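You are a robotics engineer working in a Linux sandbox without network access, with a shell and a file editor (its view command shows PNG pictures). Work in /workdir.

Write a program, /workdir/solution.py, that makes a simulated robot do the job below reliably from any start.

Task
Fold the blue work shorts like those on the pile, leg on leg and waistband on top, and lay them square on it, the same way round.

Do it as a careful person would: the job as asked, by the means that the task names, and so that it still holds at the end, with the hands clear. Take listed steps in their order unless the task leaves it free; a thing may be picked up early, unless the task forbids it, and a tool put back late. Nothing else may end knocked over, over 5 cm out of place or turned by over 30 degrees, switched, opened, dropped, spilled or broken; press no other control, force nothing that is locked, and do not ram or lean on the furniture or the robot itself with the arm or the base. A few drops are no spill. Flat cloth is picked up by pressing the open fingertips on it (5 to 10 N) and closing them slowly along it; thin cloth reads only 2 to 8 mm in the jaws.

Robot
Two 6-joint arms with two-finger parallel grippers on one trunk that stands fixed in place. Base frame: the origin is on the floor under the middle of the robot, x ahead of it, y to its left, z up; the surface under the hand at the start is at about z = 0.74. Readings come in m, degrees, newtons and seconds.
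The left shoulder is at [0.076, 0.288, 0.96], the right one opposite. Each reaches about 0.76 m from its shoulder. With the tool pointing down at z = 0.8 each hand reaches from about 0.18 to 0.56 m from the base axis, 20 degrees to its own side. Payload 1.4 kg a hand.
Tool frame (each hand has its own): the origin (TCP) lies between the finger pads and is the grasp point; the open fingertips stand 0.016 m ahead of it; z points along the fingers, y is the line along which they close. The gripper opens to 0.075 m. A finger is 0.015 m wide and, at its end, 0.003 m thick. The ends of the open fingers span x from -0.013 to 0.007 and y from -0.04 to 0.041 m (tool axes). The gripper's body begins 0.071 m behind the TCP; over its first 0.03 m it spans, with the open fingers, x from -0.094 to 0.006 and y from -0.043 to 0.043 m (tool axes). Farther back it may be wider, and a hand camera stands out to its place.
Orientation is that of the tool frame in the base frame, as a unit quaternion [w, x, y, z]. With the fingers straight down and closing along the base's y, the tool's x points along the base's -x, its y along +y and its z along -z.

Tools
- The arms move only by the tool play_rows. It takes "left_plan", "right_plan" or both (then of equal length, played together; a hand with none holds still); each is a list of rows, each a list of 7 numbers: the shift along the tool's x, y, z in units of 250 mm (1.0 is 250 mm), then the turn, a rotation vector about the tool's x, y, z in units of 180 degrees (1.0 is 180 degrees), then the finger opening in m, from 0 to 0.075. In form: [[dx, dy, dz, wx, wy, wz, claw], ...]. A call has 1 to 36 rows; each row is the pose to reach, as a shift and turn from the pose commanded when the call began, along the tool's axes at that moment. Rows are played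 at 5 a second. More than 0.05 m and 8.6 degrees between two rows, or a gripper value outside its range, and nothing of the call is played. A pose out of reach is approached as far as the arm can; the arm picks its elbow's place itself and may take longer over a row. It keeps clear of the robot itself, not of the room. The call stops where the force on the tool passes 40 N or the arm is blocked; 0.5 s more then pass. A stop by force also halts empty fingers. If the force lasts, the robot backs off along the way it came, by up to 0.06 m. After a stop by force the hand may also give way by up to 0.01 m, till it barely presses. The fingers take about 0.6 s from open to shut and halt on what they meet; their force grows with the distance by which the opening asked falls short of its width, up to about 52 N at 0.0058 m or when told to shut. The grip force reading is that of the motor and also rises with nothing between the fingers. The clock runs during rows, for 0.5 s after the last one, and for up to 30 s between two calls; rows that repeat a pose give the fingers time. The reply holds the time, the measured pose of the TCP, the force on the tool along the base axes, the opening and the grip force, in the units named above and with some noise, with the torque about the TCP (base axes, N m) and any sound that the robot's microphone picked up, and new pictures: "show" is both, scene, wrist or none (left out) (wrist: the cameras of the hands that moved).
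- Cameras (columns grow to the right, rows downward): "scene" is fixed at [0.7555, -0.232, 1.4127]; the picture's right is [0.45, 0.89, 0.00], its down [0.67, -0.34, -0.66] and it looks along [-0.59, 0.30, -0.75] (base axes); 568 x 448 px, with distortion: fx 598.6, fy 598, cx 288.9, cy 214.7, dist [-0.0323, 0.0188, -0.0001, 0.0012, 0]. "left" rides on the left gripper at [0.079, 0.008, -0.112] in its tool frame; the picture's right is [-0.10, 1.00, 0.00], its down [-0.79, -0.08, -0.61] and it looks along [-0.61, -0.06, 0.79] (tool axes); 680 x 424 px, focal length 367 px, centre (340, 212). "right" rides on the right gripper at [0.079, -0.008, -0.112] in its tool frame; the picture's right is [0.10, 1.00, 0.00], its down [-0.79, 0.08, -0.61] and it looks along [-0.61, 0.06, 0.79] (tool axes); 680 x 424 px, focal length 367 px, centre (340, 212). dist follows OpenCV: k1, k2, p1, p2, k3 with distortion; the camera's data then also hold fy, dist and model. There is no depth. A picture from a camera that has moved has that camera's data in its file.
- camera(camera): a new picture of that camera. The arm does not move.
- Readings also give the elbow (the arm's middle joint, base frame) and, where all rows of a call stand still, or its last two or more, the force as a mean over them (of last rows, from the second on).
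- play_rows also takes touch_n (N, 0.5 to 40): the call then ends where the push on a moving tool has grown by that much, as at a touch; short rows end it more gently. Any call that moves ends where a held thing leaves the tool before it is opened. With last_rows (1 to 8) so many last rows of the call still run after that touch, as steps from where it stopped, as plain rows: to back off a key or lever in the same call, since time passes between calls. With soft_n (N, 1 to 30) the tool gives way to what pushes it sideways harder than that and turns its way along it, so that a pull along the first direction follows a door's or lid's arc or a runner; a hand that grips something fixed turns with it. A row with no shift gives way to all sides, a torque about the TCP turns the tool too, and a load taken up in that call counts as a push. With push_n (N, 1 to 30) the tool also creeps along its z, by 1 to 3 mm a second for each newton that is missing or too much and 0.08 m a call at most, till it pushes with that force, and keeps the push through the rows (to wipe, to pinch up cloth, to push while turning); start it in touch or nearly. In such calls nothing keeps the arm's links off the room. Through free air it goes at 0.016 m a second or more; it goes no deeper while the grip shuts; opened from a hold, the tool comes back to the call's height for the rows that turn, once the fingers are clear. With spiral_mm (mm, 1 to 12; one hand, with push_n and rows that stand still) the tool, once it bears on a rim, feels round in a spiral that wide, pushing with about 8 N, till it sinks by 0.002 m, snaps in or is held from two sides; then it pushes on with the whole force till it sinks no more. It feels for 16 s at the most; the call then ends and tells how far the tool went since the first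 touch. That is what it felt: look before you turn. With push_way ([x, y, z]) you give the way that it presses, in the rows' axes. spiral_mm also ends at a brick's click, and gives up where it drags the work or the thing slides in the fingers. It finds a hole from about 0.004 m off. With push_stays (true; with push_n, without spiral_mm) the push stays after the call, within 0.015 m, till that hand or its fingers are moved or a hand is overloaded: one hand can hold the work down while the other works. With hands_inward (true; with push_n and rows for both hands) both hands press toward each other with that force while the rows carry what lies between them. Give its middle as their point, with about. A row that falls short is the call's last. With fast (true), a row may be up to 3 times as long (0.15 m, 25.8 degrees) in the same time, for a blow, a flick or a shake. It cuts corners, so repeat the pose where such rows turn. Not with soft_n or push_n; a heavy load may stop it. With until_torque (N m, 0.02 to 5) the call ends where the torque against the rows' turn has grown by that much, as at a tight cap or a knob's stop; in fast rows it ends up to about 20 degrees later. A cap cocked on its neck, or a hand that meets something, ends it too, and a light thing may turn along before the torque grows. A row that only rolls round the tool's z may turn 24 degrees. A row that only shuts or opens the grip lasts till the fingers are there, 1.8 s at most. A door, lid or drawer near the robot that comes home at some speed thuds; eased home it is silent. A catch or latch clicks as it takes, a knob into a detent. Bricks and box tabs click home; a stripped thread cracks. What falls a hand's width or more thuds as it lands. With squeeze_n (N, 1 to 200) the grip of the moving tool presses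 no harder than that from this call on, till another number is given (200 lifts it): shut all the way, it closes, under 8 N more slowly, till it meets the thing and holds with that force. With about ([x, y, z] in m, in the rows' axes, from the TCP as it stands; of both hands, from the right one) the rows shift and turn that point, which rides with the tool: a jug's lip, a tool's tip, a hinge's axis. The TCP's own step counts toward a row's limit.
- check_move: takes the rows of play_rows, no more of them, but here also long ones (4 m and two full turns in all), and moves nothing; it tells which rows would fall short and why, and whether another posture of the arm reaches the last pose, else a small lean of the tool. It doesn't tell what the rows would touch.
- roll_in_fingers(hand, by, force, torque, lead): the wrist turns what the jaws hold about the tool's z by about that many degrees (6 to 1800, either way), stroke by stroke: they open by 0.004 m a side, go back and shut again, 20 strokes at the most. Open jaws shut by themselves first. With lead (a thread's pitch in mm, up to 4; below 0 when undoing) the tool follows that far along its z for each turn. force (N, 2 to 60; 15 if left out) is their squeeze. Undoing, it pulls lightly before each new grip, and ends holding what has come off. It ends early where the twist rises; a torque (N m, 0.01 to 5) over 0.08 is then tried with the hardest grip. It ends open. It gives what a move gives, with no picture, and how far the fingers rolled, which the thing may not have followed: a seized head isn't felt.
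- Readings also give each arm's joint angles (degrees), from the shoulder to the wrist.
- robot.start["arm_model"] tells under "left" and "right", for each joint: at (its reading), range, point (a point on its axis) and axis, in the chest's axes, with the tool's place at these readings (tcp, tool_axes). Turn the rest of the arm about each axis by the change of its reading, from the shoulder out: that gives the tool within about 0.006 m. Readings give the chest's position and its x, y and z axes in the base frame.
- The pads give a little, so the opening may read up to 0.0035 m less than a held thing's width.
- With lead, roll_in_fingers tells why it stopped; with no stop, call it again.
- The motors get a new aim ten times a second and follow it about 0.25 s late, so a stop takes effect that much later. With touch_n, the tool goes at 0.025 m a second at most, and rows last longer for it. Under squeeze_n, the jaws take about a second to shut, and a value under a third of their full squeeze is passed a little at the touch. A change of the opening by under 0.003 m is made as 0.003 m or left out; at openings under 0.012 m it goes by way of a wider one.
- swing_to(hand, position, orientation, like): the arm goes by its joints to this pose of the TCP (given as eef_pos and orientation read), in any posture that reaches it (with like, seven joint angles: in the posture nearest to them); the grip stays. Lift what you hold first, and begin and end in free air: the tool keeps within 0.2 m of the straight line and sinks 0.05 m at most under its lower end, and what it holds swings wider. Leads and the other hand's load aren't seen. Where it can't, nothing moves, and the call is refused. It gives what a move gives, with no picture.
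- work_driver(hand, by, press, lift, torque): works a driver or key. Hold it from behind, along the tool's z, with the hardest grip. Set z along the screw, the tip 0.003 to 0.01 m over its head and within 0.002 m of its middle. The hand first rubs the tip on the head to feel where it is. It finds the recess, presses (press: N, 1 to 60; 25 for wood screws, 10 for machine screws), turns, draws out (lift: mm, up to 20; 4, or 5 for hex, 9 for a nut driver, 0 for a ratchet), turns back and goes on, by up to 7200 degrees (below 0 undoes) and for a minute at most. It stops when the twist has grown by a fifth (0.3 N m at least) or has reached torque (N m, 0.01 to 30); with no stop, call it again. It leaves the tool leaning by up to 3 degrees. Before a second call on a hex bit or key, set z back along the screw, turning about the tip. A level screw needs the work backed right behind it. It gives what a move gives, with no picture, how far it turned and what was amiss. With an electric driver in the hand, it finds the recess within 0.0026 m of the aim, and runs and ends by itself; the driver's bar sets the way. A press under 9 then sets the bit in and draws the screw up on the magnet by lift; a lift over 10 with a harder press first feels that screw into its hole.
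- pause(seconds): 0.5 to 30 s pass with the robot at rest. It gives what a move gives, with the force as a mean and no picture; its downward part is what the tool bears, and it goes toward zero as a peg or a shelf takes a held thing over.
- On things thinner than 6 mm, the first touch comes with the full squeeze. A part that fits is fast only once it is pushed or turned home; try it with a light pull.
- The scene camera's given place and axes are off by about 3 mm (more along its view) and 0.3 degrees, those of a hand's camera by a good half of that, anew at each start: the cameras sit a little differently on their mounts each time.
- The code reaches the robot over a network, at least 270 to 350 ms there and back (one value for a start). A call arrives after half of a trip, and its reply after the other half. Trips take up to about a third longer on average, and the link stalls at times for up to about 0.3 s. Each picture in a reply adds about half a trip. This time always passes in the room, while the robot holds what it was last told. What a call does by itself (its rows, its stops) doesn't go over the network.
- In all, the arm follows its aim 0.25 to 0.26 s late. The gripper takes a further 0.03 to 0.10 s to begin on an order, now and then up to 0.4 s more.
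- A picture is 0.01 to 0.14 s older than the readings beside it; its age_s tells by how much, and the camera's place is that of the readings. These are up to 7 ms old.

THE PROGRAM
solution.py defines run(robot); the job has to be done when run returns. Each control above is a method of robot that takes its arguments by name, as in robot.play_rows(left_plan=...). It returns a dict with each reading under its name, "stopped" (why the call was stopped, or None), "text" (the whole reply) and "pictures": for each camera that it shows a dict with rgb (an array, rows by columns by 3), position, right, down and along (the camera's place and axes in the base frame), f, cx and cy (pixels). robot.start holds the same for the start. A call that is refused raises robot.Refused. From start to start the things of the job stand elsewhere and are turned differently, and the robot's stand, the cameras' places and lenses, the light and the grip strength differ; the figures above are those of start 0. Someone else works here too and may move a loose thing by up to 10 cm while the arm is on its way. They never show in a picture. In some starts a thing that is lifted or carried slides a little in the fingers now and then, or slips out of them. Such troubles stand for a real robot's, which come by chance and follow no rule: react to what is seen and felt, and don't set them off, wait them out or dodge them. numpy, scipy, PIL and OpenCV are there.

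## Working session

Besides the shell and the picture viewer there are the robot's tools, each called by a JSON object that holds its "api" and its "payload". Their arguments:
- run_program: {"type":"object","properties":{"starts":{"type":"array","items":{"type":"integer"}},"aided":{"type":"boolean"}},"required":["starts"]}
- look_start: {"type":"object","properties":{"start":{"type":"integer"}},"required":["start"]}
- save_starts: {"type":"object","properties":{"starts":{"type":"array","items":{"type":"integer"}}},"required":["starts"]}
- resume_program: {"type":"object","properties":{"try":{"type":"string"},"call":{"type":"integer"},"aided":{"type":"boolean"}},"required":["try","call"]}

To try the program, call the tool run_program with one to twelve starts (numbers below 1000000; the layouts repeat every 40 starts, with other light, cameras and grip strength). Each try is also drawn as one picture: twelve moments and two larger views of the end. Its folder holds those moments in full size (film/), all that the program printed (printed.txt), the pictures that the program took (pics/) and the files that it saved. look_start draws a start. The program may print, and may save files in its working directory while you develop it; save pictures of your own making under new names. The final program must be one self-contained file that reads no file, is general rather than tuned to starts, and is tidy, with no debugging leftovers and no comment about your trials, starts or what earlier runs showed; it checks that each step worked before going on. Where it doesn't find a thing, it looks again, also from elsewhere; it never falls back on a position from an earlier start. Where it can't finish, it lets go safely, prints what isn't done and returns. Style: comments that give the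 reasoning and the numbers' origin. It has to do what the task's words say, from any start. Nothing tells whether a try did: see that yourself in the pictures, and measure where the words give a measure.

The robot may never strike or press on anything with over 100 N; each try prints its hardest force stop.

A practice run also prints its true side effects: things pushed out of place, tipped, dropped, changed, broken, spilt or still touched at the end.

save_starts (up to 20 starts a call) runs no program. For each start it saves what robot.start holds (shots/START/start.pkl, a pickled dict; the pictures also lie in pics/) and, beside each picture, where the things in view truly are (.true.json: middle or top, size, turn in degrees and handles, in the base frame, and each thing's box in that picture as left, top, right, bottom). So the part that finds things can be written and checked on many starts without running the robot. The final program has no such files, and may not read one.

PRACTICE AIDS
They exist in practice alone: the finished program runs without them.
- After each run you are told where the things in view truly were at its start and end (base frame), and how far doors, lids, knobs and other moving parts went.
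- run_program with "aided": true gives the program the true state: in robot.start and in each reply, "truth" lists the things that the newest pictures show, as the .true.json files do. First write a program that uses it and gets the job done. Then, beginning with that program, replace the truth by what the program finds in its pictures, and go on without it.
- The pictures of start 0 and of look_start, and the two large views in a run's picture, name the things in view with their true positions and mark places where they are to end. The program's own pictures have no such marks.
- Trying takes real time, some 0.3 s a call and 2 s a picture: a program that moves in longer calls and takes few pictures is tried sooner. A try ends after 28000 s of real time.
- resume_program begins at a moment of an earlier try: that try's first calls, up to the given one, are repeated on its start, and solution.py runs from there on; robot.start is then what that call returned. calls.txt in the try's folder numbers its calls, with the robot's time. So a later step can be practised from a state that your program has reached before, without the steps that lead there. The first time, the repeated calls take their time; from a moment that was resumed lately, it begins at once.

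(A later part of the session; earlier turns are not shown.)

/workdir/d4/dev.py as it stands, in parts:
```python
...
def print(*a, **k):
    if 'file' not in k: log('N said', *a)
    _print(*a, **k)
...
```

{"api": "run_program", "payload": {"starts": [1132,1133,1134,1135,1136,1139,1140,1141,1142,1144,1145,1147]}}

```text
start 1132: the program ran to its end; ended at 213 s after 67 calls; force stops 0; side effects: none; picture: runs/058_start1132/film.png
truly, at the start (base frame, m): blue work shorts middle [0.426, 0.05, 0.743], its own corners (two of the hem, then the upper outer ends) [[0.685, -0.25, 0.746], [0.641, 0.383, 0.746], [0.171, 0.231, 0.747], [0.199, -0.161, 0.751]], the middle of its top edge [0.185, 0.033, 0.742], 100% lying open
truly, at the end (base frame, m): blue work shorts middle [0.365, -0.473, 0.781], its own corners (two of the hem, then the upper outer ends) [[0.498, -0.608, 0.774], [0.498, -0.611, 0.792], [0.523, -0.465, 0.774], [0.514, -0.458, 0.796]], the middle of its top edge [0.445, -0.292, 0.782], 30% lying open; folded blue shorts middle [0.393, -0.484, 0.764], turned -71.0 degrees; folded blue shorts middle [0.37, -0.479, 0.748], turned -74.0 degrees
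The shorts are folded and lie square on the pile.

start 1133: the program ran to its end; ended at 211 s after 67 calls; force stops 0; side effects: none; picture: runs/058_start1133/film.png
truly, at the start (base frame, m): blue work shorts middle [0.426, 0.0, 0.743], its own corners (two of the hem, then the upper outer ends) [[0.685, -0.3, 0.746], [0.641, 0.333, 0.746], [0.171, 0.181, 0.747], [0.199, -0.211, 0.751]], the middle of its top edge [0.185, -0.017, 0.742], 100% lying open; folded blue shorts middle [0.4, -0.506, 0.764], turned -89.0 degrees; folded blue shorts middle [0.38, -0.509, 0.748], turned -92.0 degrees
truly, at the end (base frame, m): blue work shorts middle [0.383, -0.494, 0.781], its own corners (two of the hem, then the upper outer ends) [[0.474, -0.657, 0.773], [0.479, -0.652, 0.793], [0.527, -0.54, 0.774], [0.523, -0.538, 0.803]], the middle of its top edge [0.52, -0.359, 0.791], 30% lying open; folded blue shorts middle [0.4, -0.506, 0.764], turned -89.0 degrees; folded blue shorts middle [0.38, -0.509, 0.748], turned -92.0 degrees
The shorts are folded and lie square on the pile.

start 1134: the program ran to its end; ended at 221 s after 69 calls; force stops 0; side effects: none; picture: runs/058_start1134/film.png
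truly, at the start (base frame, m): blue work shorts middle [0.476, 0.1, 0.743], its own corners (two of the hem, then the upper outer ends) [[0.735, -0.2, 0.746], [0.691, 0.433, 0.746], [0.221, 0.281, 0.747], [0.249, -0.111, 0.751]], the middle of its top edge [0.235, 0.083, 0.742], 100% lying open; folded blue shorts middle [0.452, -0.412, 0.764], turned -73.0 degrees; folded blue shorts middle [0.432, -0.408, 0.748], turned -76.0 degrees
truly, at the end (base frame, m): blue work shorts middle [0.433, -0.402, 0.781], its own corners (two of the hem, then the upper outer ends) [[0.565, -0.544, 0.773], [0.561, -0.545, 0.792], [0.585, -0.395, 0.774], [0.579, -0.408, 0.799]], the middle of its top edge [0.524, -0.234, 0.793], 30% lying open; folded blue shorts middle [0.452, -0.412, 0.764], turned -73.0 degrees; folded blue shorts middle [0.432, -0.408, 0.748], turned -76.0 degrees
The shorts are folded and lie square on the pile.

start 1135: the program ran to its end; ended at 215 s after 67 calls; force stops 0; side effects: none; picture: runs/058_start1135/film.png
truly, at the start (base frame, m): blue work shorts middle [0.426, -0.05, 0.743], its own corners (two of the hem, then the upper outer ends) [[0.685, -0.35, 0.746], [0.641, 0.283, 0.746], [0.171, 0.131, 0.747], [0.199, -0.261, 0.751]], the middle of its top edge [0.185, -0.067, 0.742], 100% lying open
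truly, at the end (base frame, m): blue work shorts middle [0.385, -0.562, 0.782], its own corners (two of the hem, then the upper outer ends) [[0.52, -0.693, 0.771], [0.524, -0.688, 0.792], [0.538, -0.556, 0.773], [0.53, -0.558, 0.803]], the middle of its top edge [0.471, -0.389, 0.79], 30% lying open; folded blue shorts middle [0.397, -0.581, 0.764], turned -72.0 degrees; folded blue shorts middle [0.375, -0.576, 0.748], turned -75.0 degrees
The shorts are folded and lie square on the pile.

start 1136: the program ran to its end; ended at 212 s after 67 calls; force stops 0; side effects: none; picture: runs/058_start1136/film.png
truly, at the start (base frame, m): blue work shorts middle [0.426, 0.0, 0.743], its own corners (two of the hem, then the upper outer ends) [[0.685, -0.3, 0.746], [0.641, 0.333, 0.746], [0.171, 0.181, 0.747], [0.199, -0.211, 0.751]], the middle of its top edge [0.185, -0.017, 0.742], 100% lying open
truly, at the end (base frame, m): blue work shorts middle [0.39, -0.526, 0.781], its own corners (two of the hem, then the upper outer ends) [[0.444, -0.709, 0.771], [0.442, -0.708, 0.789], [0.53, -0.589, 0.776], [0.522, -0.598, 0.786]], the middle of its top edge [0.551, -0.411, 0.793], 30% lying open; folded blue shorts middle [0.403, -0.537, 0.764], turned -95.0 degrees; folded blue shorts middle [0.384, -0.53, 0.748], turned -98.0 degrees
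The shorts are folded and lie square on the pile.

start 1139: the program ran to its end; ended at 223 s after 69 calls; force stops 0; side effects: none; picture: runs/058_start1139/film.png
truly, at the start (base frame, m): blue work shorts middle [0.476, -0.1, 0.743], its own corners (two of the hem, then the upper outer ends) [[0.735, -0.4, 0.746], [0.691, 0.233, 0.746], [0.221, 0.081, 0.747], [0.249, -0.311, 0.751]], the middle of its top edge [0.235, -0.117, 0.742], 100% lying open
truly, at the end (base frame, m): blue work shorts middle [0.46, -0.597, 0.782], its own corners (two of the hem, then the upper outer ends) [[0.483, -0.787, 0.774], [0.481, -0.778, 0.795], [0.591, -0.676, 0.776], [0.577, -0.692, 0.796]], the middle of its top edge [0.631, -0.516, 0.796], 30% lying open; folded blue shorts middle [0.466, -0.62, 0.764], turned -109.0 degrees; folded blue shorts middle [0.458, -0.604, 0.748], turned -112.0 degrees
The shorts are folded and lie square on the pile.

start 1140: the program ran to its end; ended at 215 s after 67 calls; force stops 0; side effects: none; picture: runs/058_start1140/film.png
truly, at the start (base frame, m): blue work shorts middle [0.426, 0.0, 0.743], its own corners (two of the hem, then the upper outer ends) [[0.685, -0.3, 0.746], [0.641, 0.333, 0.746], [0.171, 0.181, 0.747], [0.199, -0.211, 0.751]], the middle of its top edge [0.185, -0.017, 0.742], 100% lying open
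truly, at the end (base frame, m): blue work shorts middle [0.363, -0.538, 0.782], its own corners (two of the hem, then the upper outer ends) [[0.405, -0.721, 0.774], [0.401, -0.717, 0.793], [0.498, -0.607, 0.775], [0.495, -0.615, 0.8]], the middle of its top edge [0.527, -0.431, 0.792], 30% lying open; folded blue shorts middle [0.371, -0.554, 0.764], turned -98.0 degrees; folded blue shorts middle [0.354, -0.545, 0.748], turned -100.0 degrees
The shorts are folded and lie square on the pile.

start 1141: the program ran to its end; ended at 226 s after 69 calls; force stops 0; side effects: none; picture: runs/058_start1141/film.png
truly, at the start (base frame, m): blue work shorts middle [0.426, -0.1, 0.743], its own corners (two of the hem, then the upper outer ends) [[0.685, -0.4, 0.746], [0.641, 0.233, 0.746], [0.171, 0.081, 0.747], [0.199, -0.311, 0.751]], the middle of its top edge [0.185, -0.117, 0.742], 100% lying open; folded blue shorts middle [0.425, -0.629, 0.764], turned -88.0 degrees; folded blue shorts middle [0.405, -0.632, 0.748], turned -91.0 degrees
truly, at the end (base frame, m): blue work shorts middle [0.412, -0.611, 0.782], its own corners (two of the hem, then the upper outer ends) [[0.498, -0.783, 0.773], [0.494, -0.784, 0.781], [0.561, -0.65, 0.774], [0.553, -0.655, 0.801]], the middle of its top edge [0.549, -0.476, 0.797], 30% lying open; folded blue shorts middle [0.425, -0.629, 0.764], turned -88.0 degrees; folded blue shorts middle [0.405, -0.632, 0.748], turned -91.0 degrees
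The shorts are folded and lie square on the pile.

start 1142: the program ran to its end; ended at 219 s after 70 calls; force stops 0; side effects: none; picture: runs/058_start1142/film.png
truly, at the start (base frame, m): blue work shorts middle [0.426, -0.1, 0.743], its own corners (two of the hem, then the upper outer ends) [[0.685, -0.4, 0.746], [0.641, 0.233, 0.746], [0.171, 0.081, 0.747], [0.199, -0.311, 0.751]], the middle of its top edge [0.185, -0.117, 0.742], 100% lying open; folded blue shorts middle [0.382, -0.611, 0.764], turned -76.0 degrees; folded blue shorts middle [0.364, -0.608, 0.748], turned -79.0 degrees
truly, at the end (base frame, m): blue work shorts middle [0.368, -0.6, 0.781], its own corners (two of the hem, then the upper outer ends) [[0.491, -0.748, 0.771], [0.485, -0.74, 0.797], [0.518, -0.61, 0.782], [0.513, -0.619, 0.802]], the middle of its top edge [0.475, -0.44, 0.793], 30% lying open; folded blue shorts middle [0.382, -0.611, 0.764], turned -76.0 degrees; folded blue shorts middle [0.364, -0.608, 0.748], turned -79.0 degrees
The shorts are folded and lie square on the pile.

start 1144: the program ran to its end; ended at 208 s after 67 calls; force stops 0; side effects: none; picture: runs/058_start1144/film.png
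truly, at the start (base frame, m): blue work shorts middle [0.426, 0.0, 0.743], its own corners (two of the hem, then the upper outer ends) [[0.685, -0.3, 0.746], [0.641, 0.333, 0.746], [0.171, 0.181, 0.747], [0.199, -0.211, 0.751]], the middle of its top edge [0.185, -0.017, 0.742], 100% lying open; folded blue shorts middle [0.39, -0.56, 0.764], turned -107.0 degrees; folded blue shorts middle [0.381, -0.544, 0.748], turned -110.0 degrees
truly, at the end (base frame, m): blue work shorts middle [0.373, -0.533, 0.781], its own corners (two of the hem, then the upper outer ends) [[0.402, -0.72, 0.774], [0.397, -0.707, 0.805], [0.505, -0.619, 0.775], [0.499, -0.619, 0.796]], the middle of its top edge [0.546, -0.44, 0.792], 30% lying open; folded blue shorts middle [0.381, -0.544, 0.748], turned -110.0 degrees
The shorts are folded and lie square on the pile.

start 1145: the program ran to its end; ended at 213 s after 67 calls; force stops 0; side effects: none; picture: runs/058_start1145/film.png
truly, at the start (base frame, m): blue work shorts middle [0.426, 0.0, 0.743], its own corners (two of the hem, then the upper outer ends) [[0.685, -0.3, 0.746], [0.641, 0.333, 0.746], [0.171, 0.181, 0.747], [0.199, -0.211, 0.751]], the middle of its top edge [0.185, -0.017, 0.742], 100% lying open
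truly, at the end (base frame, m): blue work shorts middle [0.439, -0.488, 0.781], its own corners (two of the hem, then the upper outer ends) [[0.449, -0.677, 0.774], [0.448, -0.671, 0.796], [0.564, -0.581, 0.774], [0.568, -0.57, 0.797]], the middle of its top edge [0.617, -0.398, 0.784], 30% lying open; folded blue shorts middle [0.454, -0.515, 0.764], turned -112.0 degrees; folded blue shorts middle [0.449, -0.497, 0.748], turned -114.0 degrees
The shorts are folded and lie square on the pile.

start 1147: the program ran to its end; ended at 210 s after 67 calls; force stops 0; side effects: none; picture: runs/058_start1147/film.png
truly, at the start (base frame, m): blue work shorts middle [0.426, 0.0, 0.743], its own corners (two of the hem, then the upper outer ends) [[0.685, -0.3, 0.746], [0.641, 0.333, 0.746], [0.171, 0.181, 0.747], [0.199, -0.211, 0.751]], the middle of its top edge [0.185, -0.017, 0.742], 100% lying open; folded blue shorts middle [0.339, -0.511, 0.764], turned -92.0 degrees; folded blue shorts middle [0.319, -0.51, 0.748], turned -95.0 degrees
truly, at the end (base frame, m): blue work shorts middle [0.329, -0.498, 0.782], its own corners (two of the hem, then the upper outer ends) [[0.416, -0.667, 0.766], [0.412, -0.659, 0.799], [0.476, -0.54, 0.78], [0.468, -0.544, 0.804]], the middle of its top edge [0.466, -0.362, 0.792], 30% lying open; folded blue shorts middle [0.339, -0.511, 0.764], turned -92.0 degrees; folded blue shorts middle [0.319, -0.51, 0.748], turned -95.0 degrees
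The shorts are folded and lie square on the pile.
```

```bash
cd /workdir/d4; python3 ev.py <<'E'
1132 498 -608 498 -611 523 -465 514 -458 445 -292 365 -473 393 -484 -71
1133 474 -657 479 -652 527 -540 523 -538 520 -359 383 -494 400 -506 -89
1134 565 -544 561 -545 585 -395 579 -408 524 -234 433 -402 452 -412 -73
1135 520 -693 524 -688 538 -556 530 -558 471 -389 385 -562 397 -581 -72
1136 444 -709 442 -708 530 -589 522 -598 551 -411 390 -526 403 -537 -95
1139 483 -787 481 -778 591 -676 577 -692 631 -516 460 -597 466 -620 -109
1140 405 -721 401 -717 498 -607 495 -615 527 -431 363 -538 371 -554 -98
1141 498 -783 494 -784 561 -650 553 -655 549 -476 412 -611 425 -629 -88
1142 491 -748 485 -740 518 -610 513 -619 475 -440 368 -600 382 -611 -76
1144 402 -720 397 -707 505 -619 499 -619 546 -440 373 -533 390 -560 -107
1145 449 -677 448 -671 564 -581 568 -570 617 -398 439 -488 454 -515 -112
1147 416 -667 412 -659 476 -540 468 -544 466 -362 329 -498 339 -511 -92
E
cat ev.py; cat raw.py; python3 raw.py 058 -2,-1 6; cmp /workdir/solution.py /workdir/d4/old12/solution_056.py && echo same; wc /workdir/solution.py
```

```text
1132 HR( 190 -302) HL( 189 -305) WL( 260 -175) WR( 254 -166) N( 243   14) M( 108 -131)
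1133 HR( 202 -303) HL( 207 -298) WL( 257 -187) WR( 253 -185) N( 254   -6) M( 114 -139)
1134 HR( 200 -310) HL( 196 -310) WL( 263 -174) WR( 254 -184) N( 252   -2) M( 116 -136)
1135 HR( 213 -296) HL( 219 -292) WL( 273 -171) WR( 265 -170) N( 261    9) M( 125 -129)
1136 HR( 187 -319) HL( 185 -318) WL( 262 -192) WR( 255 -201) N( 267  -13) M( 117 -141)
1139 HR( 201 -303) HL( 197 -296) WL( 267 -163) WR( 259 -183) N( 253    1) M( 118 -131)
1140 HR( 188 -312) HL( 183 -308) WL( 264 -186) WR( 262 -194) N( 268   -7) M( 121 -136)
1141 HR( 199 -307) HL( 195 -308) WL( 266 -177) WR( 258 -181) N( 260   -2) M( 119 -133)
1142 HR( 204 -310) HL( 200 -301) WL( 263 -183) WR( 256 -190) N( 263   -8) M( 120 -137)
1144 HR( 189 -301) HL( 181 -290) WL( 258 -174) WR( 252 -176) N( 245    9) M( 107 -130)
1145 HR( 187 -303) HL( 184 -298) WL( 258 -171) WR( 257 -159) N( 238   19) M( 107 -132)
1147 HR( 213 -304) HL( 209 -296) WL( 269 -175) WR( 261 -179) N( 253    2) M( 121 -138)
mean [[198, -306], [195, -302], [263, -177], [257, -181], [255, 1], [116, -134]]
sd [[9, 6], [11, 8], [5, 8], [4, 11], [9, 9], [6, 4]]
# stdin lines: start  HRx HRy HLx HLy WLx WLy WRx WRy Nx Ny Mx My (mm) [pile x y yaw] -> pile frame
from off import *
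T=json.load(open('/workdir/d4/piles.json'));A=[]
for l in sys.stdin:
    a=list(map(float,l.split()))
    if not a: continue
    p=[a[13]/1000,a[14]/1000,a[15]] if len(a)>13 else T[str(int(a[0])%40)];P=Frame(p[:2],p[2]+90).at(*-MIDDLE)
    c=P.local(np.c_[np.array(a[1:13]).reshape(6,2)/1000,np.zeros(6)])[:,:2]*1000;A.append(c)
    print(int(a[0]),' '.join(f'{n}({x:4.0f} {y:4.0f})' for n,(x,y) in zip(['HR','HL','WL','WR','N','M'],c)))
print('mean',np.mean(A,0).round().astype(int).tolist());print('sd',np.std(A,0).round().astype(int).tolist())
# raw.py RUN which cols : last right-hand pictures, cropped round the blue
import sys,glob,cv2,numpy as np
ims=[];cols=int(sys.argv[3])
for d in sorted(glob.glob(f'/workdir/runs/{sys.argv[1]}_*')):
  for w_ in map(int,sys.argv[2].split(',')):
    im=cv2.imread(sorted(glob.glob(d+'/pics/*_right.png'))[w_]).astype(np.float32)
    b=(im[...,0]-im[...,2])/(im[...,0]+im[...,2]+8)>0.2
    b=cv2.morphologyEx(b.astype(np.uint8),cv2.MORPH_OPEN,np.ones((5,5)))
    im=im.astype(np.uint8)
    y,x=np.nonzero(b);cx,cy=(x.min()+x.max())/2,(y.min()+y.max())/2;w=max(x.max()-x.min(),(y.max()-y.min())*4/3)*1.08
    M=np.array([[460/w,0,230-cx*460/w],[0,460/w,172-cy*460/w]])
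    c=cv2.warpAffine(im,M,(460,345),flags=cv2.INTER_CUBIC);cv2.putText(c,d[-4:],(4,16),0,0.6,(0,0,255),1);ims.append(c)
while len(ims)%cols: ims.append(0*ims[0])
cv2.imwrite('/workdir/pics/m.jpg',np.vstack([np.hstack(ims[i:i+cols]) for i in range(0,len(ims),cols)]))
same
 1138  7655 57639 /workdir/solution.py
```

View /workdir/pics/m.jpg

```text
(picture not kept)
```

```bash
cd /workdir/runs; ls -d 058_*; ls 058_*1144*; tail -n 4 058_*/printed.txt
```

```text
058_start1132
058_start1133
058_start1134
058_start1135
058_start1136
058_start1139
058_start1140
058_start1141
058_start1142
058_start1144
058_start1145
058_start1147
calls.txt
film
film.png
pics
printed.txt
solution.py
==> 058_start1132/printed.txt <==
The shorts are folded and lie square on the pile.

==> 058_start1133/printed.txt <==
The shorts are folded and lie square on the pile.

==> 058_start1134/printed.txt <==
The shorts are folded and lie square on the pile.

==> 058_start1135/printed.txt <==
The shorts are folded and lie square on the pile.

==> 058_start1136/printed.txt <==
The shorts are folded and lie square on the pile.

==> 058_start1139/printed.txt <==
The shorts are folded and lie square on the pile.

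==> 058_start1140/printed.txt <==
The shorts are folded and lie square on the pile.

==> 058_start1141/printed.txt <==
The shorts are folded and lie square on the pile.

==> 058_start1142/printed.txt <==
The shorts are folded and lie square on the pile.

==> 058_start1144/printed.txt <==
The shorts are folded and lie square on the pile.

==> 058_start1145/printed.txt <==
The shorts are folded and lie square on the pile.

==> 058_start1147/printed.txt <==
The shorts are folded and lie square on the pile.
```

```bash
cd /workdir/runs; ls 058_start1145/film | tail -5; ls 058_start1145/pics | tail -8; ls /workdir/d4; python3 - <<'E'
import cv2
im=cv2.imread('/workdir/runs/058_start1145/film.png');print(im.shape)
E
```

```text
07_115s.png
08_135s.png
09_168s.png
10_190s.png
11_213s.png
074_right.json
074_right.png
076_right.json
076_right.png
090_right.json
090_right.png
092_right.json
092_right.png
dev.py
dry.py
e028.txt
e029.txt
e032.txt
e034.txt
e035.txt
e037.txt
ev.py
fin.py
fuzz.py
inj.py
inj_src.py
lg.sh
mk.sh
mkinj.py
mkx.sh
mont.py
nud.py
nud2.py
off.py
old10
old12
old7
old8
old9
ov.py
p1_base.py
p2_see.py
p3_move.py
p4_steps.py
piles.json
piles.py
plan1.txt
plan2.txt
raw.py
reg.py
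reg2.py
replay.py
side.py
sm.py
st.py
st2.py
state1087_32.txt
state1087_33.txt
state1087_34.txt
stg.py
t10.py
t11.py
t12.py
t13.py
t14.py
t15.py
t16.py
t17.py
t18.py
t19.py
t20.py
t21.py
t22.py
t23.py
t24.py
t25.py
t26.py
t27.py
t28.py
t29.py
t30.py
t31.py
t32.py
t33.py
t34.py
t35.py
t36.py
t37.py
t40.py
t41.py
t42.py
t43.py
t44.py
t45.py
t46.py
t47.py
t50.py
t51.py
t52.py
t53.py
t54.py
t55.py
t56.py
t57.py
t58.py
t9.py
x3.py
x4.py
x5.py
x6.py
x7.py
x8.py
x9.py
(1000, 1280, 3)
```

View /workdir/runs/058_start1145/film.png

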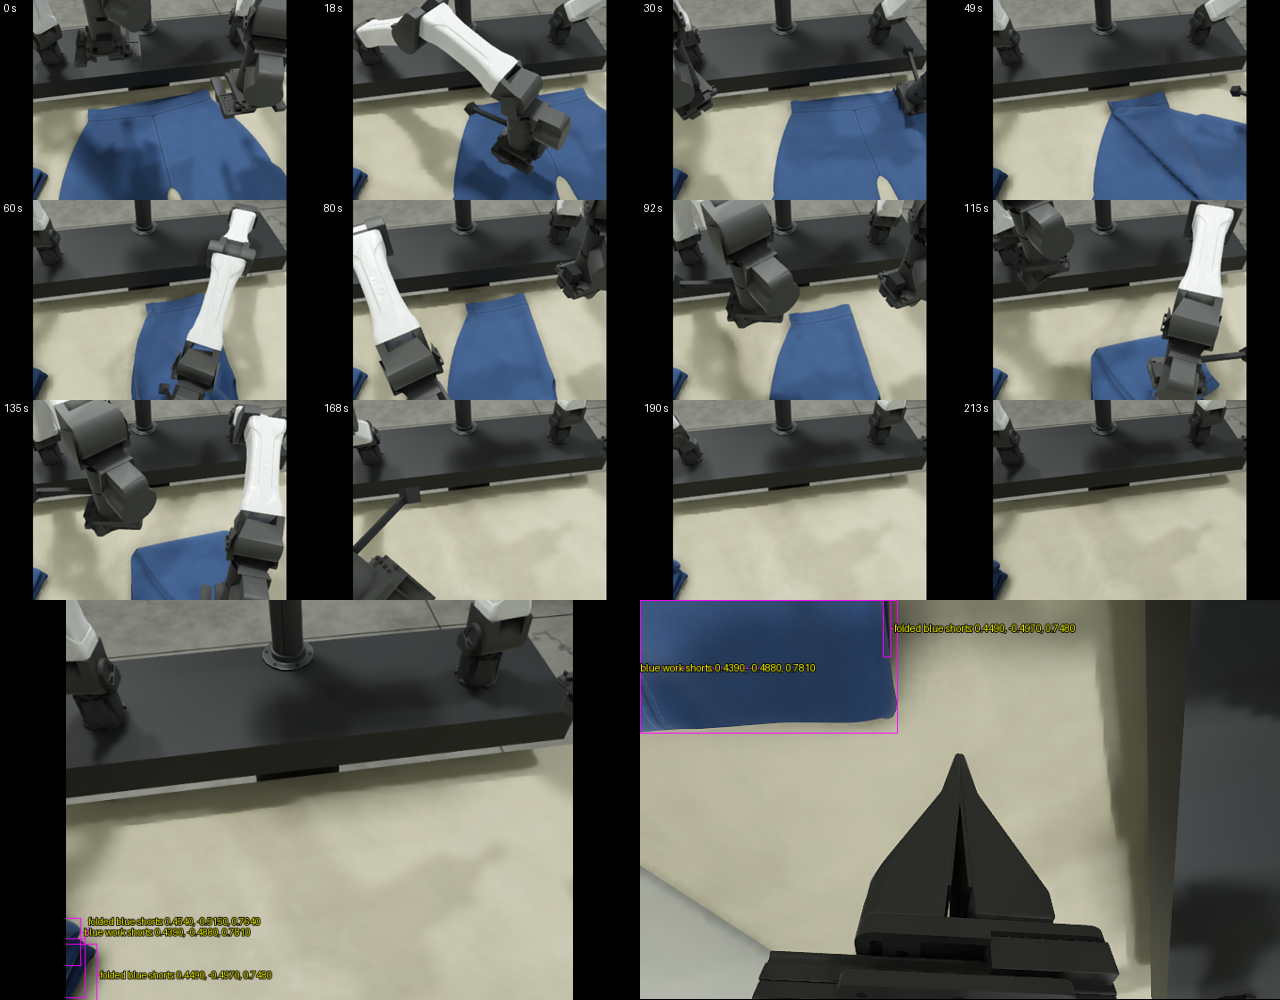

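```bash
cd /workdir/d4; cat fin.py; echo ------; cat ov.py; echo -----; cat off.py; echo ----; cat /workdir/runs/058_start1145/printed.txt; tail -25 /workdir/runs/058_start1145/calls.txt | cut -c1-200
```

```text
# fin.py RUN starts cols which res : last right-hand pictures of a tidy-build run, rectified at the pile's top (camera places uncorrected)
from off import *
ims=[];res=float(sys.argv[5])
for d in dirs(sys.argv[1],sys.argv[2]):
    for w in map(int,sys.argv[4].split(',')):
        f=sorted(glob.glob(d+'/pics/*_right.png'))[w];p=json.load(open(f[:-3]+'json'));p['rgb']=cv2.imread(f)[:,:,::-1].copy();v=View(p)
        c=v._hit(v.border@v.axes,0.04);m=np.median(c,0);c=c[np.linalg.norm(c-m,axis=1)<0.28];m=(c.min(0)+c.max(0))/2
        ims.append(label(ortho([v],[p['rgb']],m[0]+vec(-.2,.2),m[1]+vec(-.21,.21),res,0.045),f'{num(d)}'))
grid(ims,int(sys.argv[3]))
------
# ov.py RUN starts cols x0,x1,y0,y1,res,z tag[:i-j]...   (pile-relative y if y0,y1 given with P prefix)
from off import *
a=sys.argv[4];rel=a[0]=='P';a=list(map(float,a.lstrip('P').split(',')));ims=[]
for d in dirs(sys.argv[1],sys.argv[2]):
    b=Bot(FakeRobot(num(d)));x,y=np.array(a[0:2]),np.array(a[2:4])
    if rel:
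        l=[l for l in open(d+'/log.txt') if l.startswith('N PILE.')][-1].split('(')[1].split(')')[0].split();c=Frame((float(l[0])/1000,float(l[1])/1000),float(l[2]))(0.127,-0.15);x=x+c[0];y=y+c[1]
    for t in sys.argv[5:]:
        tag,*sl=t.split(':');fs=sorted(glob.glob(f'{d}/s???_{tag}_[lr].pkl'))
        if sl: fs=fs[slice(*[int(v) if v else None for v in sl])]
        if not fs: ims.append(np.zeros((10,10,3),np.uint8));continue
        im=ortho([oldview(b,f) for f in fs],[pickle.load(open(f,'rb'))['rgb'] for f in fs],x,y,a[4],a[5]);ims.append(label(im,f'{num(d)} {t}'))
grid(ims,int(sys.argv[3]))
-----
import pickle,glob,os,sys,json,time
for f in ('p1_base.py','p2_see.py','p3_move.py'): exec(open('/workdir/d4/'+f).read())
np.set_printoptions(precision=3,suppress=True,linewidth=200)
def dirs(run,which='all'):
    ds=sorted(glob.glob(f'/workdir/runs/{run}_*'),key=lambda d:int(d.split('start')[1].split('_')[0]))
    return ds if which=='all' else [glob.glob(f'/workdir/runs/{run}_*start{s}')[0] for s in str(which).split(',')]
def num(d): return int(d.split('start')[1].split('_')[0])
class FakeRobot:
    def __init__(s,k): s.start=pickle.load(open(f'/workdir/shots/{k%40}/start.pkl','rb'))
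def oldview(b,f,err=True):
    p=pickle.load(open(f,'rb'));b.reply=p['read']
    if err:
        for h in HANDS: b.arms[h].error=p['x'][h]
    b.reply=dict(b.reply,pictures={p['cam']:p});return b.view(p['cam'])
def views(b,d,tag,err=True,cams='lr'): return [oldview(b,f,err) for f in sorted(glob.glob(f'{d}/s???_{tag}_[{cams}].pkl'))]
def shorts(b): return [t for t in b.reply['truth'] if 'own_corners' in t][0]
def tframe(b):
    c=np.array(shorts(b)['own_corners']);return Frame((c[2]+c[3])/2,heading_of(c[2]-c[3])-90)
def diff(a,t): return np.round(np.r_[t.local(a.origin)[:2]*1000,a.heading-t.heading],1)
def ortho(V,pics,x,y,res,z):
    X,Y=np.meshgrid(np.arange(x[1],x[0],-res),np.arange(y[1],y[0],-res),indexing='ij');P=np.stack([X,Y,np.full_like(X,TABLE+z)],-1)
    best=np.zeros(X.shape);out=np.zeros(X.shape+(3,),np.uint8)
    for v,rgb in zip(V,pics):
        s=(P-v.position)@v.axes.T;uv=(s[...,:2]/np.maximum(s[...,2:],1e-3)*v.focal+v.centre).clip(-9,9999).astype(np.float32)
        im=cv2.remap(np.ascontiguousarray(rgb[:,:,::-1]),uv[...,0],uv[...,1],cv2.INTER_LINEAR)
        m=cv2.morphologyEx((v.kind==0).astype(np.uint8),cv2.MORPH_OPEN,np.ones((7,7)));m=cv2.dilate(m,np.ones((5,5)))
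        ok=cv2.remap((1-0.95*m).astype(np.float32),uv[...,0],uv[...,1],cv2.INTER_NEAREST)
        d=P-v.position;w=ok*np.abs(d[...,2])/(d**2).sum(-1);k=w>best;out[k]=im[k];best[k]=w[k]
    return np.clip(255*(out/255.)**0.8,0,255).astype(np.uint8)
def dots(im,P,x,y,res,col):
    r=np.rint((x[1]-P[:,0])/res).astype(int);c=np.rint((y[1]-P[:,1])/res).astype(int);k=(r>=0)&(r<im.shape[0])&(c>=0)&(c<im.shape[1]);im[r[k],c[k]]=col
def world(o,f): return f.origin[:2]+o.points@f.axes[:2,:2].T
def grid(ims,cols,out='/workdir/pics/m.jpg'):
    h=max(i.shape[0] for i in ims);w=max(i.shape[1] for i in ims);ims=[np.pad(i,((0,h-i.shape[0]+2),(0,w-i.shape[1]+2),(0,0))) for i in ims]
    while len(ims)%cols: ims.append(ims[0]*0)
    cv2.imwrite(out,np.vstack([np.hstack(ims[i:i+cols]) for i in range(0,len(ims),cols)]),[cv2.IMWRITE_JPEG_QUALITY,90])
def label(im,t): cv2.putText(im,t,(4,14),0,0.5,(0,0,255),1,cv2.LINE_AA);return im
----
The shorts are folded and lie square on the pile.
43 128.0 s play_rows
44 131.3 s play_rows
45 134.7 s play_rows
46 138.0 s play_rows
47 141.5 s play_rows
48 147.0 s play_rows
49 152.6 s play_rows
50 159.3 s play_rows
51 162.1 s play_rows
52 167.7 s play_rows
53 170.8 s play_rows
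54 173.4 s play_rows
55 176.1 s play_rows
56 177.9 s play_rows
57 179.6 s play_rows
58 182.1 s play_rows
59 184.3 s play_rows
60 186.2 s play_rows
61 187.3 s play_rows
62 189.7 s play_rows
63 193.0 s play_rows
64 196.7 s play_rows
65 200.2 s play_rows
66 205.7 s play_rows
67 212.4 s play_rows
```

```bash
cd /workdir; sed -n 1,420p solution.py
```

```text
"""Fold the blue work shorts like those on the pile and lay them square on it.

The shorts lie flat, waistband toward the robot, and the pile stands to their right.
The left half is laid on the right half, first at the waist and then at the hem; the
waistband is carried over to the hems; the folded pair is drawn onto the pile by a corner.

Blue cloth stands out against the pale table, and each stage of the folding has a known
outline. Fitting that outline to the pictures tells both where the shorts are and whether
a step has worked. Lengths are in m, angles in degrees and forces in N unless noted.
"""
from collections import namedtuple

import cv2
import numpy as np
from scipy.ndimage import map_coordinates
from scipy.spatial import cKDTree
from scipy.spatial.transform import Rotation

HANDS = ("left", "right")
SIDE = {"left": 1, "right": -1}
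TABLE = 0.74                      # height of the table top, from the task
ZERO = np.zeros(3)


class Failed(Exception):
    """A step did not work; the text says what was seen or felt."""


# ---------------------------------------------------------------- geometry

def vec(*values):
    return np.array(values, float)


def up(height):
    return vec(0, 0, height)


def rotation(vector):
    return cv2.Rodrigues(np.asarray(vector, float))[0]


def rotation_vector(matrix):
    return Rotation.from_matrix(matrix).as_rotvec()


def about_z(degrees):
    return rotation(up(np.radians(degrees)))


def toward(heading):
    return about_z(heading)[:, 0]


def heading_of(vector):
    return np.degrees(np.arctan2(vector[1], vector[0]))


def lean(degrees, heading):
    """The turn that swings downward fingers out toward a heading."""
    return rotation(np.radians(degrees) * toward(heading - 90))


def pointing_down(heading, tilt=0.0):
    """Fingers down, closing across the heading; the hand's camera looks along it."""
    return lean(tilt, heading) @ about_z(heading) @ np.diag([-1.0, 1.0, -1.0])


class Frame:
    """A place and a heading on the table: u ahead, v to the left, z above the top."""

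    def __init__(self, origin, heading):
        self.origin = vec(origin[0], origin[1], TABLE)
        self.heading = heading
        self.axes = about_z(heading)
        self.u, self.v = self.axes[:, 0], self.axes[:, 1]

    def __call__(self, u, v, z=0.0):
        return self.origin + self.axes @ vec(u, v, z)

    def local(self, points):
        return (points - self.origin) @ self.axes

    def placed(self, points):
        return self.origin + points @ self.axes.T

    def at(self, u, v, turn=0.0):
        return Frame(self(u, v), self.heading + turn)


# ---------------------------------------------------------------- outlines

class Outline:
    """An outline as points 2 mm apart, with outward normals.

    A camera above the thing sees the top of its rim against the table, a camera
    beside it the foot of the rim, so each point has both heights.
    """

    def __init__(self, points, normals, top, foot):
        self.points, self.normals, self.top, self.foot = points, normals, top, foot
        self.tree = cKDTree(points)

    @classmethod
    def polygon(cls, corners):
        """From anticlockwise corners (u, v, top, foot) in mm."""
        ring = np.vstack([corners, corners[:1]]) / 1000
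        run = np.r_[0, np.cumsum(np.linalg.norm(np.diff(ring[:, :2], axis=0), axis=1))]
        dense = np.stack([np.interp(np.arange(0, run[-1], 0.002), run, c) for c in ring.T], 1)
        along = np.roll(dense[:, :2], -1, 0) - np.roll(dense[:, :2], 1, 0)
        along /= np.linalg.norm(along, axis=1)[:, None]
        return cls(dense[:, :2], along[:, ::-1] * (1, -1), dense[:, 2], dense[:, 3])

    def part(self, wanted):
        keep = wanted(*self.points.T)
        return Outline(self.points[keep], self.normals[keep], self.top[keep], self.foot[keep])

    def raised(self, height):
        return Outline(self.points, self.normals, self.top + height, self.foot + height)


# The garment's cut, measured in calibrated pictures. Its frame is at the middle of the
# waistband's edge, with u toward the hems. The left half (u, v, height in mm) runs from
# the crotch along the inner seam, the hem, the side seam and the waistband.
LEFT_HALF = vec((293, 1, 2), (299, 9, 2), (318, 17, 2), (474, 34, 3), (480, 44, 4), (480, 272, 4),
                (482, 304, 7), (480, 313, 7), (472, 315, 6), (314, 301, 4), (304, 297, 4),
                (287, 285, 4), (264, 284, 4), (230, 278, 4), (183, 265, 5), (150, 253, 5),
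                (95, 228, 5), (44, 199, 5), (6, 197, 8), (0, 190, 7), (2, 150, 4))[:, [0, 1, 2, 2]]
RIGHT_HALF = LEFT_HALF[::-1] * (1, -1, 1, 1)
LENGTH, HEM_WIDTH = 0.48, 0.311   # from the waistband to the hems; from the middle to a hem's corner
FLAT = Outline.polygon(np.vstack([RIGHT_HALF, LEFT_HALF]))
WAIST = FLAT.part(lambda u, v: u < 0.14)
HEM_CORNER = FLAT.part(lambda u, v: (u > 0.38) & (v > 0.2))

# Leg on leg: the right half, twice as thick, with a fold from the crotch to the waistband.
HALF = Outline.polygon(np.vstack([RIGHT_HALF[:-2] * (1, 1, 0, 0) + (0, 0, 8, 3),
                                  [(290, -4, 9, 4), (0, -4, 11, 6)]]))
LEGS = HALF.part(lambda u, v: u > 0.35)
BAND = HALF.part(lambda u, v: u < 0.14)
WAIST_FOLDED = HALF.part(lambda u, v: (u < 0.08) | (v < -0.15))   # whatever the left leg does

# A folded pair, measured on the pile. Its frame is at the near left corner, where both
# folds meet; the hems end at u = 194 mm and the waistband lies 68 mm beyond them.
PAIR = Outline.polygon(vec((0, 0, 18, 8), (0, -279, 18, 8), (30, -288, 12, 3), (194, -302, 8, 3),
                           (194, -212, 8, 3), (218, -190, 22, 8), (262, -188, 22, 6), (262, 0, 20, 6)))
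PAIR_WITHOUT_BAND = PAIR.part(lambda u, v: (u < 0.17) | (v < -0.22))
NEAR_CORNER = PAIR.part(lambda u, v: (u < 0.12) & (v < -0.15))
MIDDLE = vec(0.131, -0.151)
FOLD = vec(LENGTH - 0.194, -0.005)          # the pair's frame in that of the unfolded shorts
PILE, ON_PILE = PAIR.raised(0.012), PAIR.raised(0.032)   # the pile is 32 mm high


# ---------------------------------------------------------------- seeing

class View:
    """One picture, reduced to cloth and table pixels and the rays along their border."""

    def __init__(self, picture, hand=None, pivot=None, lever=None):
        self.hand, self.lever = hand, lever
        self.given = (np.array(picture["position"]),
                      np.array([picture["right"], picture["down"], picture["along"]]))
        self.pivot = self.given[0] if pivot is None else pivot
        self.position, self.axes = self.given
        self.focal = vec(picture["f"], picture.get("fy", picture["f"]))
        self.centre = vec(picture["cx"], picture["cy"])
        self.distortion = np.array(picture.get("dist", np.zeros(5)))

        # Blueness is a ratio, so shadows hardly change it: the cloth has over 0.2, the
        # table under 0. Brightness counts relative to the table's, as the light varies.
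        image = cv2.GaussianBlur(picture["rgb"].astype(np.float32), (0, 0), 0.8)
        red, blue = image[..., 0], image[..., 2]
        blueness = (blue - red) / (blue + red + 8)
        table = np.percentile(np.r_[red[(blueness < 0.04) & (red > 110)], 140], 75)
        bare = (blueness < 0.04) & (red > 0.5 * table)
        grey = ((blueness < 0.17) & ~bare & (image.max(2) < 0.6 * table)).astype(np.uint8)
        robot = cv2.dilate(cv2.morphologyEx(grey, cv2.MORPH_OPEN, np.ones((5, 5))), np.ones((7, 7)))
        self.kind = ((blueness > 0.13) * 1.0 - bare).astype(np.float32) * (robot == 0)
        pixels, outward = self._border(red, blue, blueness, table)
        self.border, self.beyond = self._rays(pixels), self._rays(pixels + 3 * outward)

    @staticmethod
    def _border(red, blue, blueness, table):
        """Sub-pixel points, and their outward directions, where cloth meets bright table.

        Where the dark fingers cover the cloth, the far side is not bright: that is no border.
        """
        cloth = (blueness > 0.13).astype(np.uint8)
        rim = np.argwhere(cloth > cv2.erode(cloth, np.ones((3, 3))))[::3]
        slope = np.stack(np.gradient(cv2.GaussianBlur(cloth.astype(np.float32), (0, 0), 2)), -1)
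        outward = -slope[rim[:, 0], rim[:, 1]]
        outward /= np.linalg.norm(outward, axis=1)[:, None] + 1e-9
        steps = np.arange(-5, 5.1, 0.5)
        across = np.moveaxis(rim[:, None] + steps[:, None] * outward[:, None], -1, 0)
        tint, light, level = (map_coordinates(a, across, order=1, mode="nearest")
                              for a in (blueness, red, red - 0.8 * blue))
        middle = (level[:, 2] + level[:, -3]) / 2
        row, step = np.arange(len(rim)), np.argmax(level > middle[:, None], 1).clip(1)
        before, after = level[row, step - 1], level[row, step]
        offset = steps[step - 1] + 0.5 * (middle - before) / (after - before + 1e-9)
        clean = ((tint[:, 0] > 0.15) & (tint[:, -1] < 0.02) & (np.abs(offset) < 3)
                 & (light[:, -1] > np.maximum(0.47 * table, 1.6 * light[:, 0])))
        return (rim + offset[:, None] * outward)[clean, ::-1], outward[clean, ::-1]

    def _rays(self, pixels):
        plane = (pixels - self.centre) / self.focal
        if len(plane):
            plane = cv2.undistortPoints(plane[:, None], np.eye(3), self.distortion)[:, 0]
        return np.c_[plane, np.ones(len(plane))]

    def _hit(self, rays, height):
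        return self.position + rays * ((TABLE + height - self.position[2]) / rays[:, 2])[:, None]

    def correct(self, twist):
        """Turn the camera about its pivot and shift it, from the place that was given."""
        turn = rotation(twist[:3])
        self.position = self.pivot + turn @ (self.given[0] - self.pivot) + twist[3:]
        self.axes = self.given[1] @ turn.T

    def shows(self, points):
        """For a grid of points: 1 where cloth is seen, -1 where bare table, 0 where neither."""
        seen = (points - self.position) @ self.axes.T
        plane = seen[..., :2] / np.maximum(seen[..., 2:], 1e-3)
        square = np.minimum((plane ** 2).sum(-1, keepdims=True), 1)
        plane = plane * (1 + self.distortion[0] * square + self.distortion[1] * square ** 2)
        pixel = np.clip(plane * self.focal + self.centre, -9, 9999).astype(np.float32)
        return cv2.remap(self.kind, pixel[..., 0], pixel[..., 1], cv2.INTER_NEAREST)

    def match(self, outline, frame, scale):
        """Pair the border with an outline.

        Gives for each border point where it lies, the direction in which its miss grows,
        the miss, a weight, and its outline point (-1 if over 5 mm from any). The weight
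        falls off beyond the scale, and for far or slanting rays, which are less sure.
        """
        down = (self.border @ self.axes)[:, 2] < -0.2
        rays, beyond = self.border[down] @ self.axes, self.beyond[down] @ self.axes
        height = outline.top.mean()
        for _ in range(3):
            places = self._hit(rays, height)
            distance, nearest = outline.tree.query(frame.local(places)[:, :2])
            normals = outline.normals[nearest] @ frame.axes[:2, :2].T
            slant = -(normals * rays[:, :2]).sum(1) / rays[:, 2]
            used, height = height, np.where(slant > 0, outline.top[nearest], outline.foot[nearest])
        facing = ((self._hit(beyond, used) - places)[:, :2] * normals).sum(1) > 0
        miss = ((frame.local(places)[:, :2] - outline.points[nearest]) * outline.normals[nearest]).sum(1)
        gradient = np.c_[normals, slant]
        noise = (np.linalg.norm(places - self.position, axis=1) / self.focal[0] * np.hypot(1, slant)
                 + 0.25 * np.abs(slant) * (outline.top - outline.foot)[nearest] + 0.0005)
        weight = facing / (1 + (distance / (scale + noise)) ** 2) ** 2 / (noise + scale / 2) ** 2 / 3
        return places, gradient, miss, weight, np.where(facing & (distance < 0.005 + noise), nearest, -1)


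CELL = 0.005
GRID = np.stack(np.meshgrid(np.arange(0, 1.1, CELL), np.arange(-1.1, 1.0, CELL), [TABLE],
                            indexing="ij"), -1)[:, :, 0]


def evidence(views, points):
    """For a grid of points: 1 cloth, -1 bare, 0 unseen.

    Cloth can hide bare table but bare table cannot hide cloth, so it counts double.
    """
    seen = np.array([view.shows(points) for view in views])
    return np.sign((seen > 0).sum(0) - 2 * (seen < 0).sum(0))


def conflict(views, outline, frame, margin=0.025):
    """The share of the visible outline with bare table well inside or cloth well outside.

    Seen at a slant, the rim covers a spot outside at one height, but not at both.
    """
    probes = [np.c_[outline.points + side * margin * outline.normals, height]
              for side, height in ((-1, outline.foot), (1, 0 * outline.top), (1, outline.top))]
    inside, low, high = evidence(views, frame.placed(np.array(probes)))
    outside = np.minimum(low, high)
    return np.sum((inside < 0) | (outside > 0)) / max(50, np.sum((inside != 0) | (outside != 0)))


def support(views, outline, frame):
    """The share of the outline, in 2 cm pieces, along which a border is seen."""
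    hits = np.concatenate([view.match(outline, frame, 0.003)[4] for view in views])
    return len(np.unique(hits[hits >= 0] // 10)) / np.ceil(len(outline.points) / 10)


def merit(views, outline, frame):
    """How well the outline fits there, for choosing between frames."""
    return support(views, outline, frame) - conflict(views, outline, frame)


def borne_out(views, outline, frame, least=0.6):
    """Whether the views show the outline there; the fingers may hide a third of it."""
    return support(views, outline, frame) >= least and conflict(views, outline, frame) <= 0.15


def search(views, outline, guess, reach, turn, margin):
    """The frame near a guess with most cloth just inside the outline and table just outside."""
    seen = evidence(views, GRID + up(outline.foot.mean()))
    middle = outline.points.mean(0)
    points, normals = outline.points[::6] - middle, outline.normals[::6]
    probes = np.vstack([points - margin * normals, points + margin * normals])
    wanted = np.repeat([1, -1], len(points))
    steps = np.arange(-reach, reach + 1e-6, margin / 2)
    centres = guess(*middle)[:2] + np.stack(np.meshgrid(steps, steps), -1).reshape(-1, 2)
    best = (-np.inf, guess)
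    for heading in guess.heading + np.arange(-turn, turn + 1e-6, 2.5):
        spots = centres[:, None] + probes @ about_z(heading)[:2, :2].T
        cells = np.rint((spots - GRID[0, 0, :2]) / CELL).astype(int).clip(0, np.array(seen.shape) - 1)
        score = seen[cells[..., 0], cells[..., 1]] @ wanted
        if score.max() > best[0]:
            best = (score.max(), Frame(centres[score == score.max()].mean(0), heading).at(*-middle))
    return best[1]


def frame_slopes(places, gradient, frame):
    """How the misses change with the frame's shift along x and y and its turn."""
    return -np.c_[gradient[:, :2], np.cross(places - frame.origin, gradient)[:, 2]]


def moved(frame, step):
    return Frame(frame.origin[:2] + step[:2], frame.heading + np.degrees(step[2]))


def fit(views, outline, frame, scales=(0.012, 0.008, 0.006, 0.004, 0.003, 0.003), before=None):
    """Refine a frame by Gauss-Newton on the border, trusting far-off points ever less.

    With views from before the thing was laid down, a border outside the outline counts
    only where it is new: an old one belongs to what lies underneath.
    """
    for scale in scales:
        normal, pull = np.diag(1 / vec(0.02, 0.02, 0.1) ** 2), np.zeros(3)
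        for view in views:
            places, gradient, miss, weight, _ = view.match(outline, frame, scale)
            if before and len(places):
                old = min(before, key=lambda other: np.linalg.norm(other.position - view.position))
                new = old.shows((places - gradient * (0.005, 0.005, 0))[None])[0] < 0
                weight = weight * ((miss < 0) | new)
            slopes = frame_slopes(places, gradient, frame)
            normal += slopes.T @ (slopes * weight[:, None])
            pull += slopes.T @ (weight * miss)
        frame = moved(frame, -np.linalg.solve(normal, pull))
    return frame


def locate(views, outline, guess, reach=0.12, turn=20):
    """The best frame for an outline: at the guess, or within a reach that covers a move by 10 cm."""
    frames = [fit(views, outline, start) for start in (search(views, outline, guess, reach, turn, 0.014), guess)]
    return max(frames, key=lambda frame: merit(views, outline, frame))


def expect(what, views, outline, guess, reach=0.12, turn=20, least=0.6):
    """The frame of an outline that has to be in the views."""
    frame = locate(views, outline, guess, reach, turn)
    if not borne_out(views, outline, frame, least):
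        raise Failed(f"the pictures do not show {what}")
    return frame


def calibrate(views, frame):
    """Fit the flat shorts and both arms' errors to all views at once.

    The hands truly lie millimetres and degrees from their readings, too far for a pinch
    at an edge. The shorts serve as the calibration target. Unknown are their frame; for
    each arm six joint offsets and the camera's turn and shift on its mount; and a small
    error of each view. The spreads (rad, m) follow the errors that the task names.
    """
    arm = np.r_[0.008, 0.008, 0.008, 0.035, 0.025, 0.04, [0.003] * 3, [0.002] * 3]
    own = [np.repeat((0.002, 0.0008) if view.hand else (0.005, 0.003), 3) for view in views]
    spread = np.concatenate([vec(0.1, 0.1, 0.3), arm, arm] + own)
    levers = np.zeros((len(views), 6, len(spread)))
    for i, view in enumerate(views):
        levers[i, :, 27 + 6 * i:33 + 6 * i] = np.eye(6)
        if view.hand:
            first = 3 + 12 * HANDS.index(view.hand)
            levers[i, :, first:first + 12] = view.lever
    state = np.zeros(len(spread))
    for scale in (0.03, 0.03, 0.02, 0.015, 0.01, 0.006, 0.004, 0.002, 0.0015, 0.0012, 0.0012):
        normal, pull = np.diag(1 / spread ** 2), state / spread ** 2
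        for view, lever in zip(views, levers):
            view.correct(lever @ state)
            places, gradient, miss, weight, _ = view.match(FLAT, frame, scale)
            slopes = np.c_[np.cross(places - view.pivot, gradient), gradient] @ lever
            slopes[:, :3] = frame_slopes(places, gradient, frame)
            normal += slopes.T @ (slopes * weight[:, None])
            pull += slopes.T @ (weight * miss)
        state -= np.linalg.solve(normal, pull)
        frame, state[:3] = moved(frame, state[:3]), 0
    return frame, {"left": state[3:15], "right": state[15:27]}


# ---------------------------------------------------------------- moving

TIP = vec(-0.003, 0, 0.016)       # middle of the fingertips in the tool frame, from the task
JOINTS = [0, 1, 3, 4, 5, 6]       # the third of the seven readings is no joint
STIFFNESS = vec(80, 80, 80, 11, 11, 11)   # of the joints in N m / rad, measured by pressing on the table

# A waypoint: fingertip place, tool orientation, opening, force on the cloth. None keeps a value.
Way = namedtuple("Way", "tip axes gap force", defaults=(None,) * 4)


def cut(starts, ways, step, turn):
    """Waypoints of one or both hands, cut into equally many rows of at most a step and a turn.

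    A change of force counts as well: each newton bends the arm by up to 6 mm and 0.8 degrees.
    """
    rows = {hand: [starts[hand]] for hand in ways}
    for together in zip(*ways.values()):
        legs, count = [], 1
        for hand, way in zip(ways, together):
            a = rows[hand][-1]
            b = Way(*(old if new is None else new for old, new in zip(a, way)))
            swing, load = rotation_vector(a.axes.T @ b.axes), np.linalg.norm(b.force - a.force)
            angle = np.linalg.norm(swing)
            count = max(count, (np.linalg.norm(b.tip - a.tip) + 0.016 * angle + 0.006 * load) / step,
                        (np.degrees(angle) + 0.8 * load) / turn)
            legs.append((hand, a, b, swing))
        for hand, a, b, swing in legs:
            for t in np.linspace(0, 1, int(np.ceil(count)) + 1)[1:]:
                rows[hand].append(Way(a.tip + t * (b.tip - a.tip), a.axes @ rotation(t * swing),
                                      a.gap + t * (b.gap - a.gap), a.force + t * (b.force - a.force)))
    return {hand: row[1:] for hand, row in rows.items()}
```

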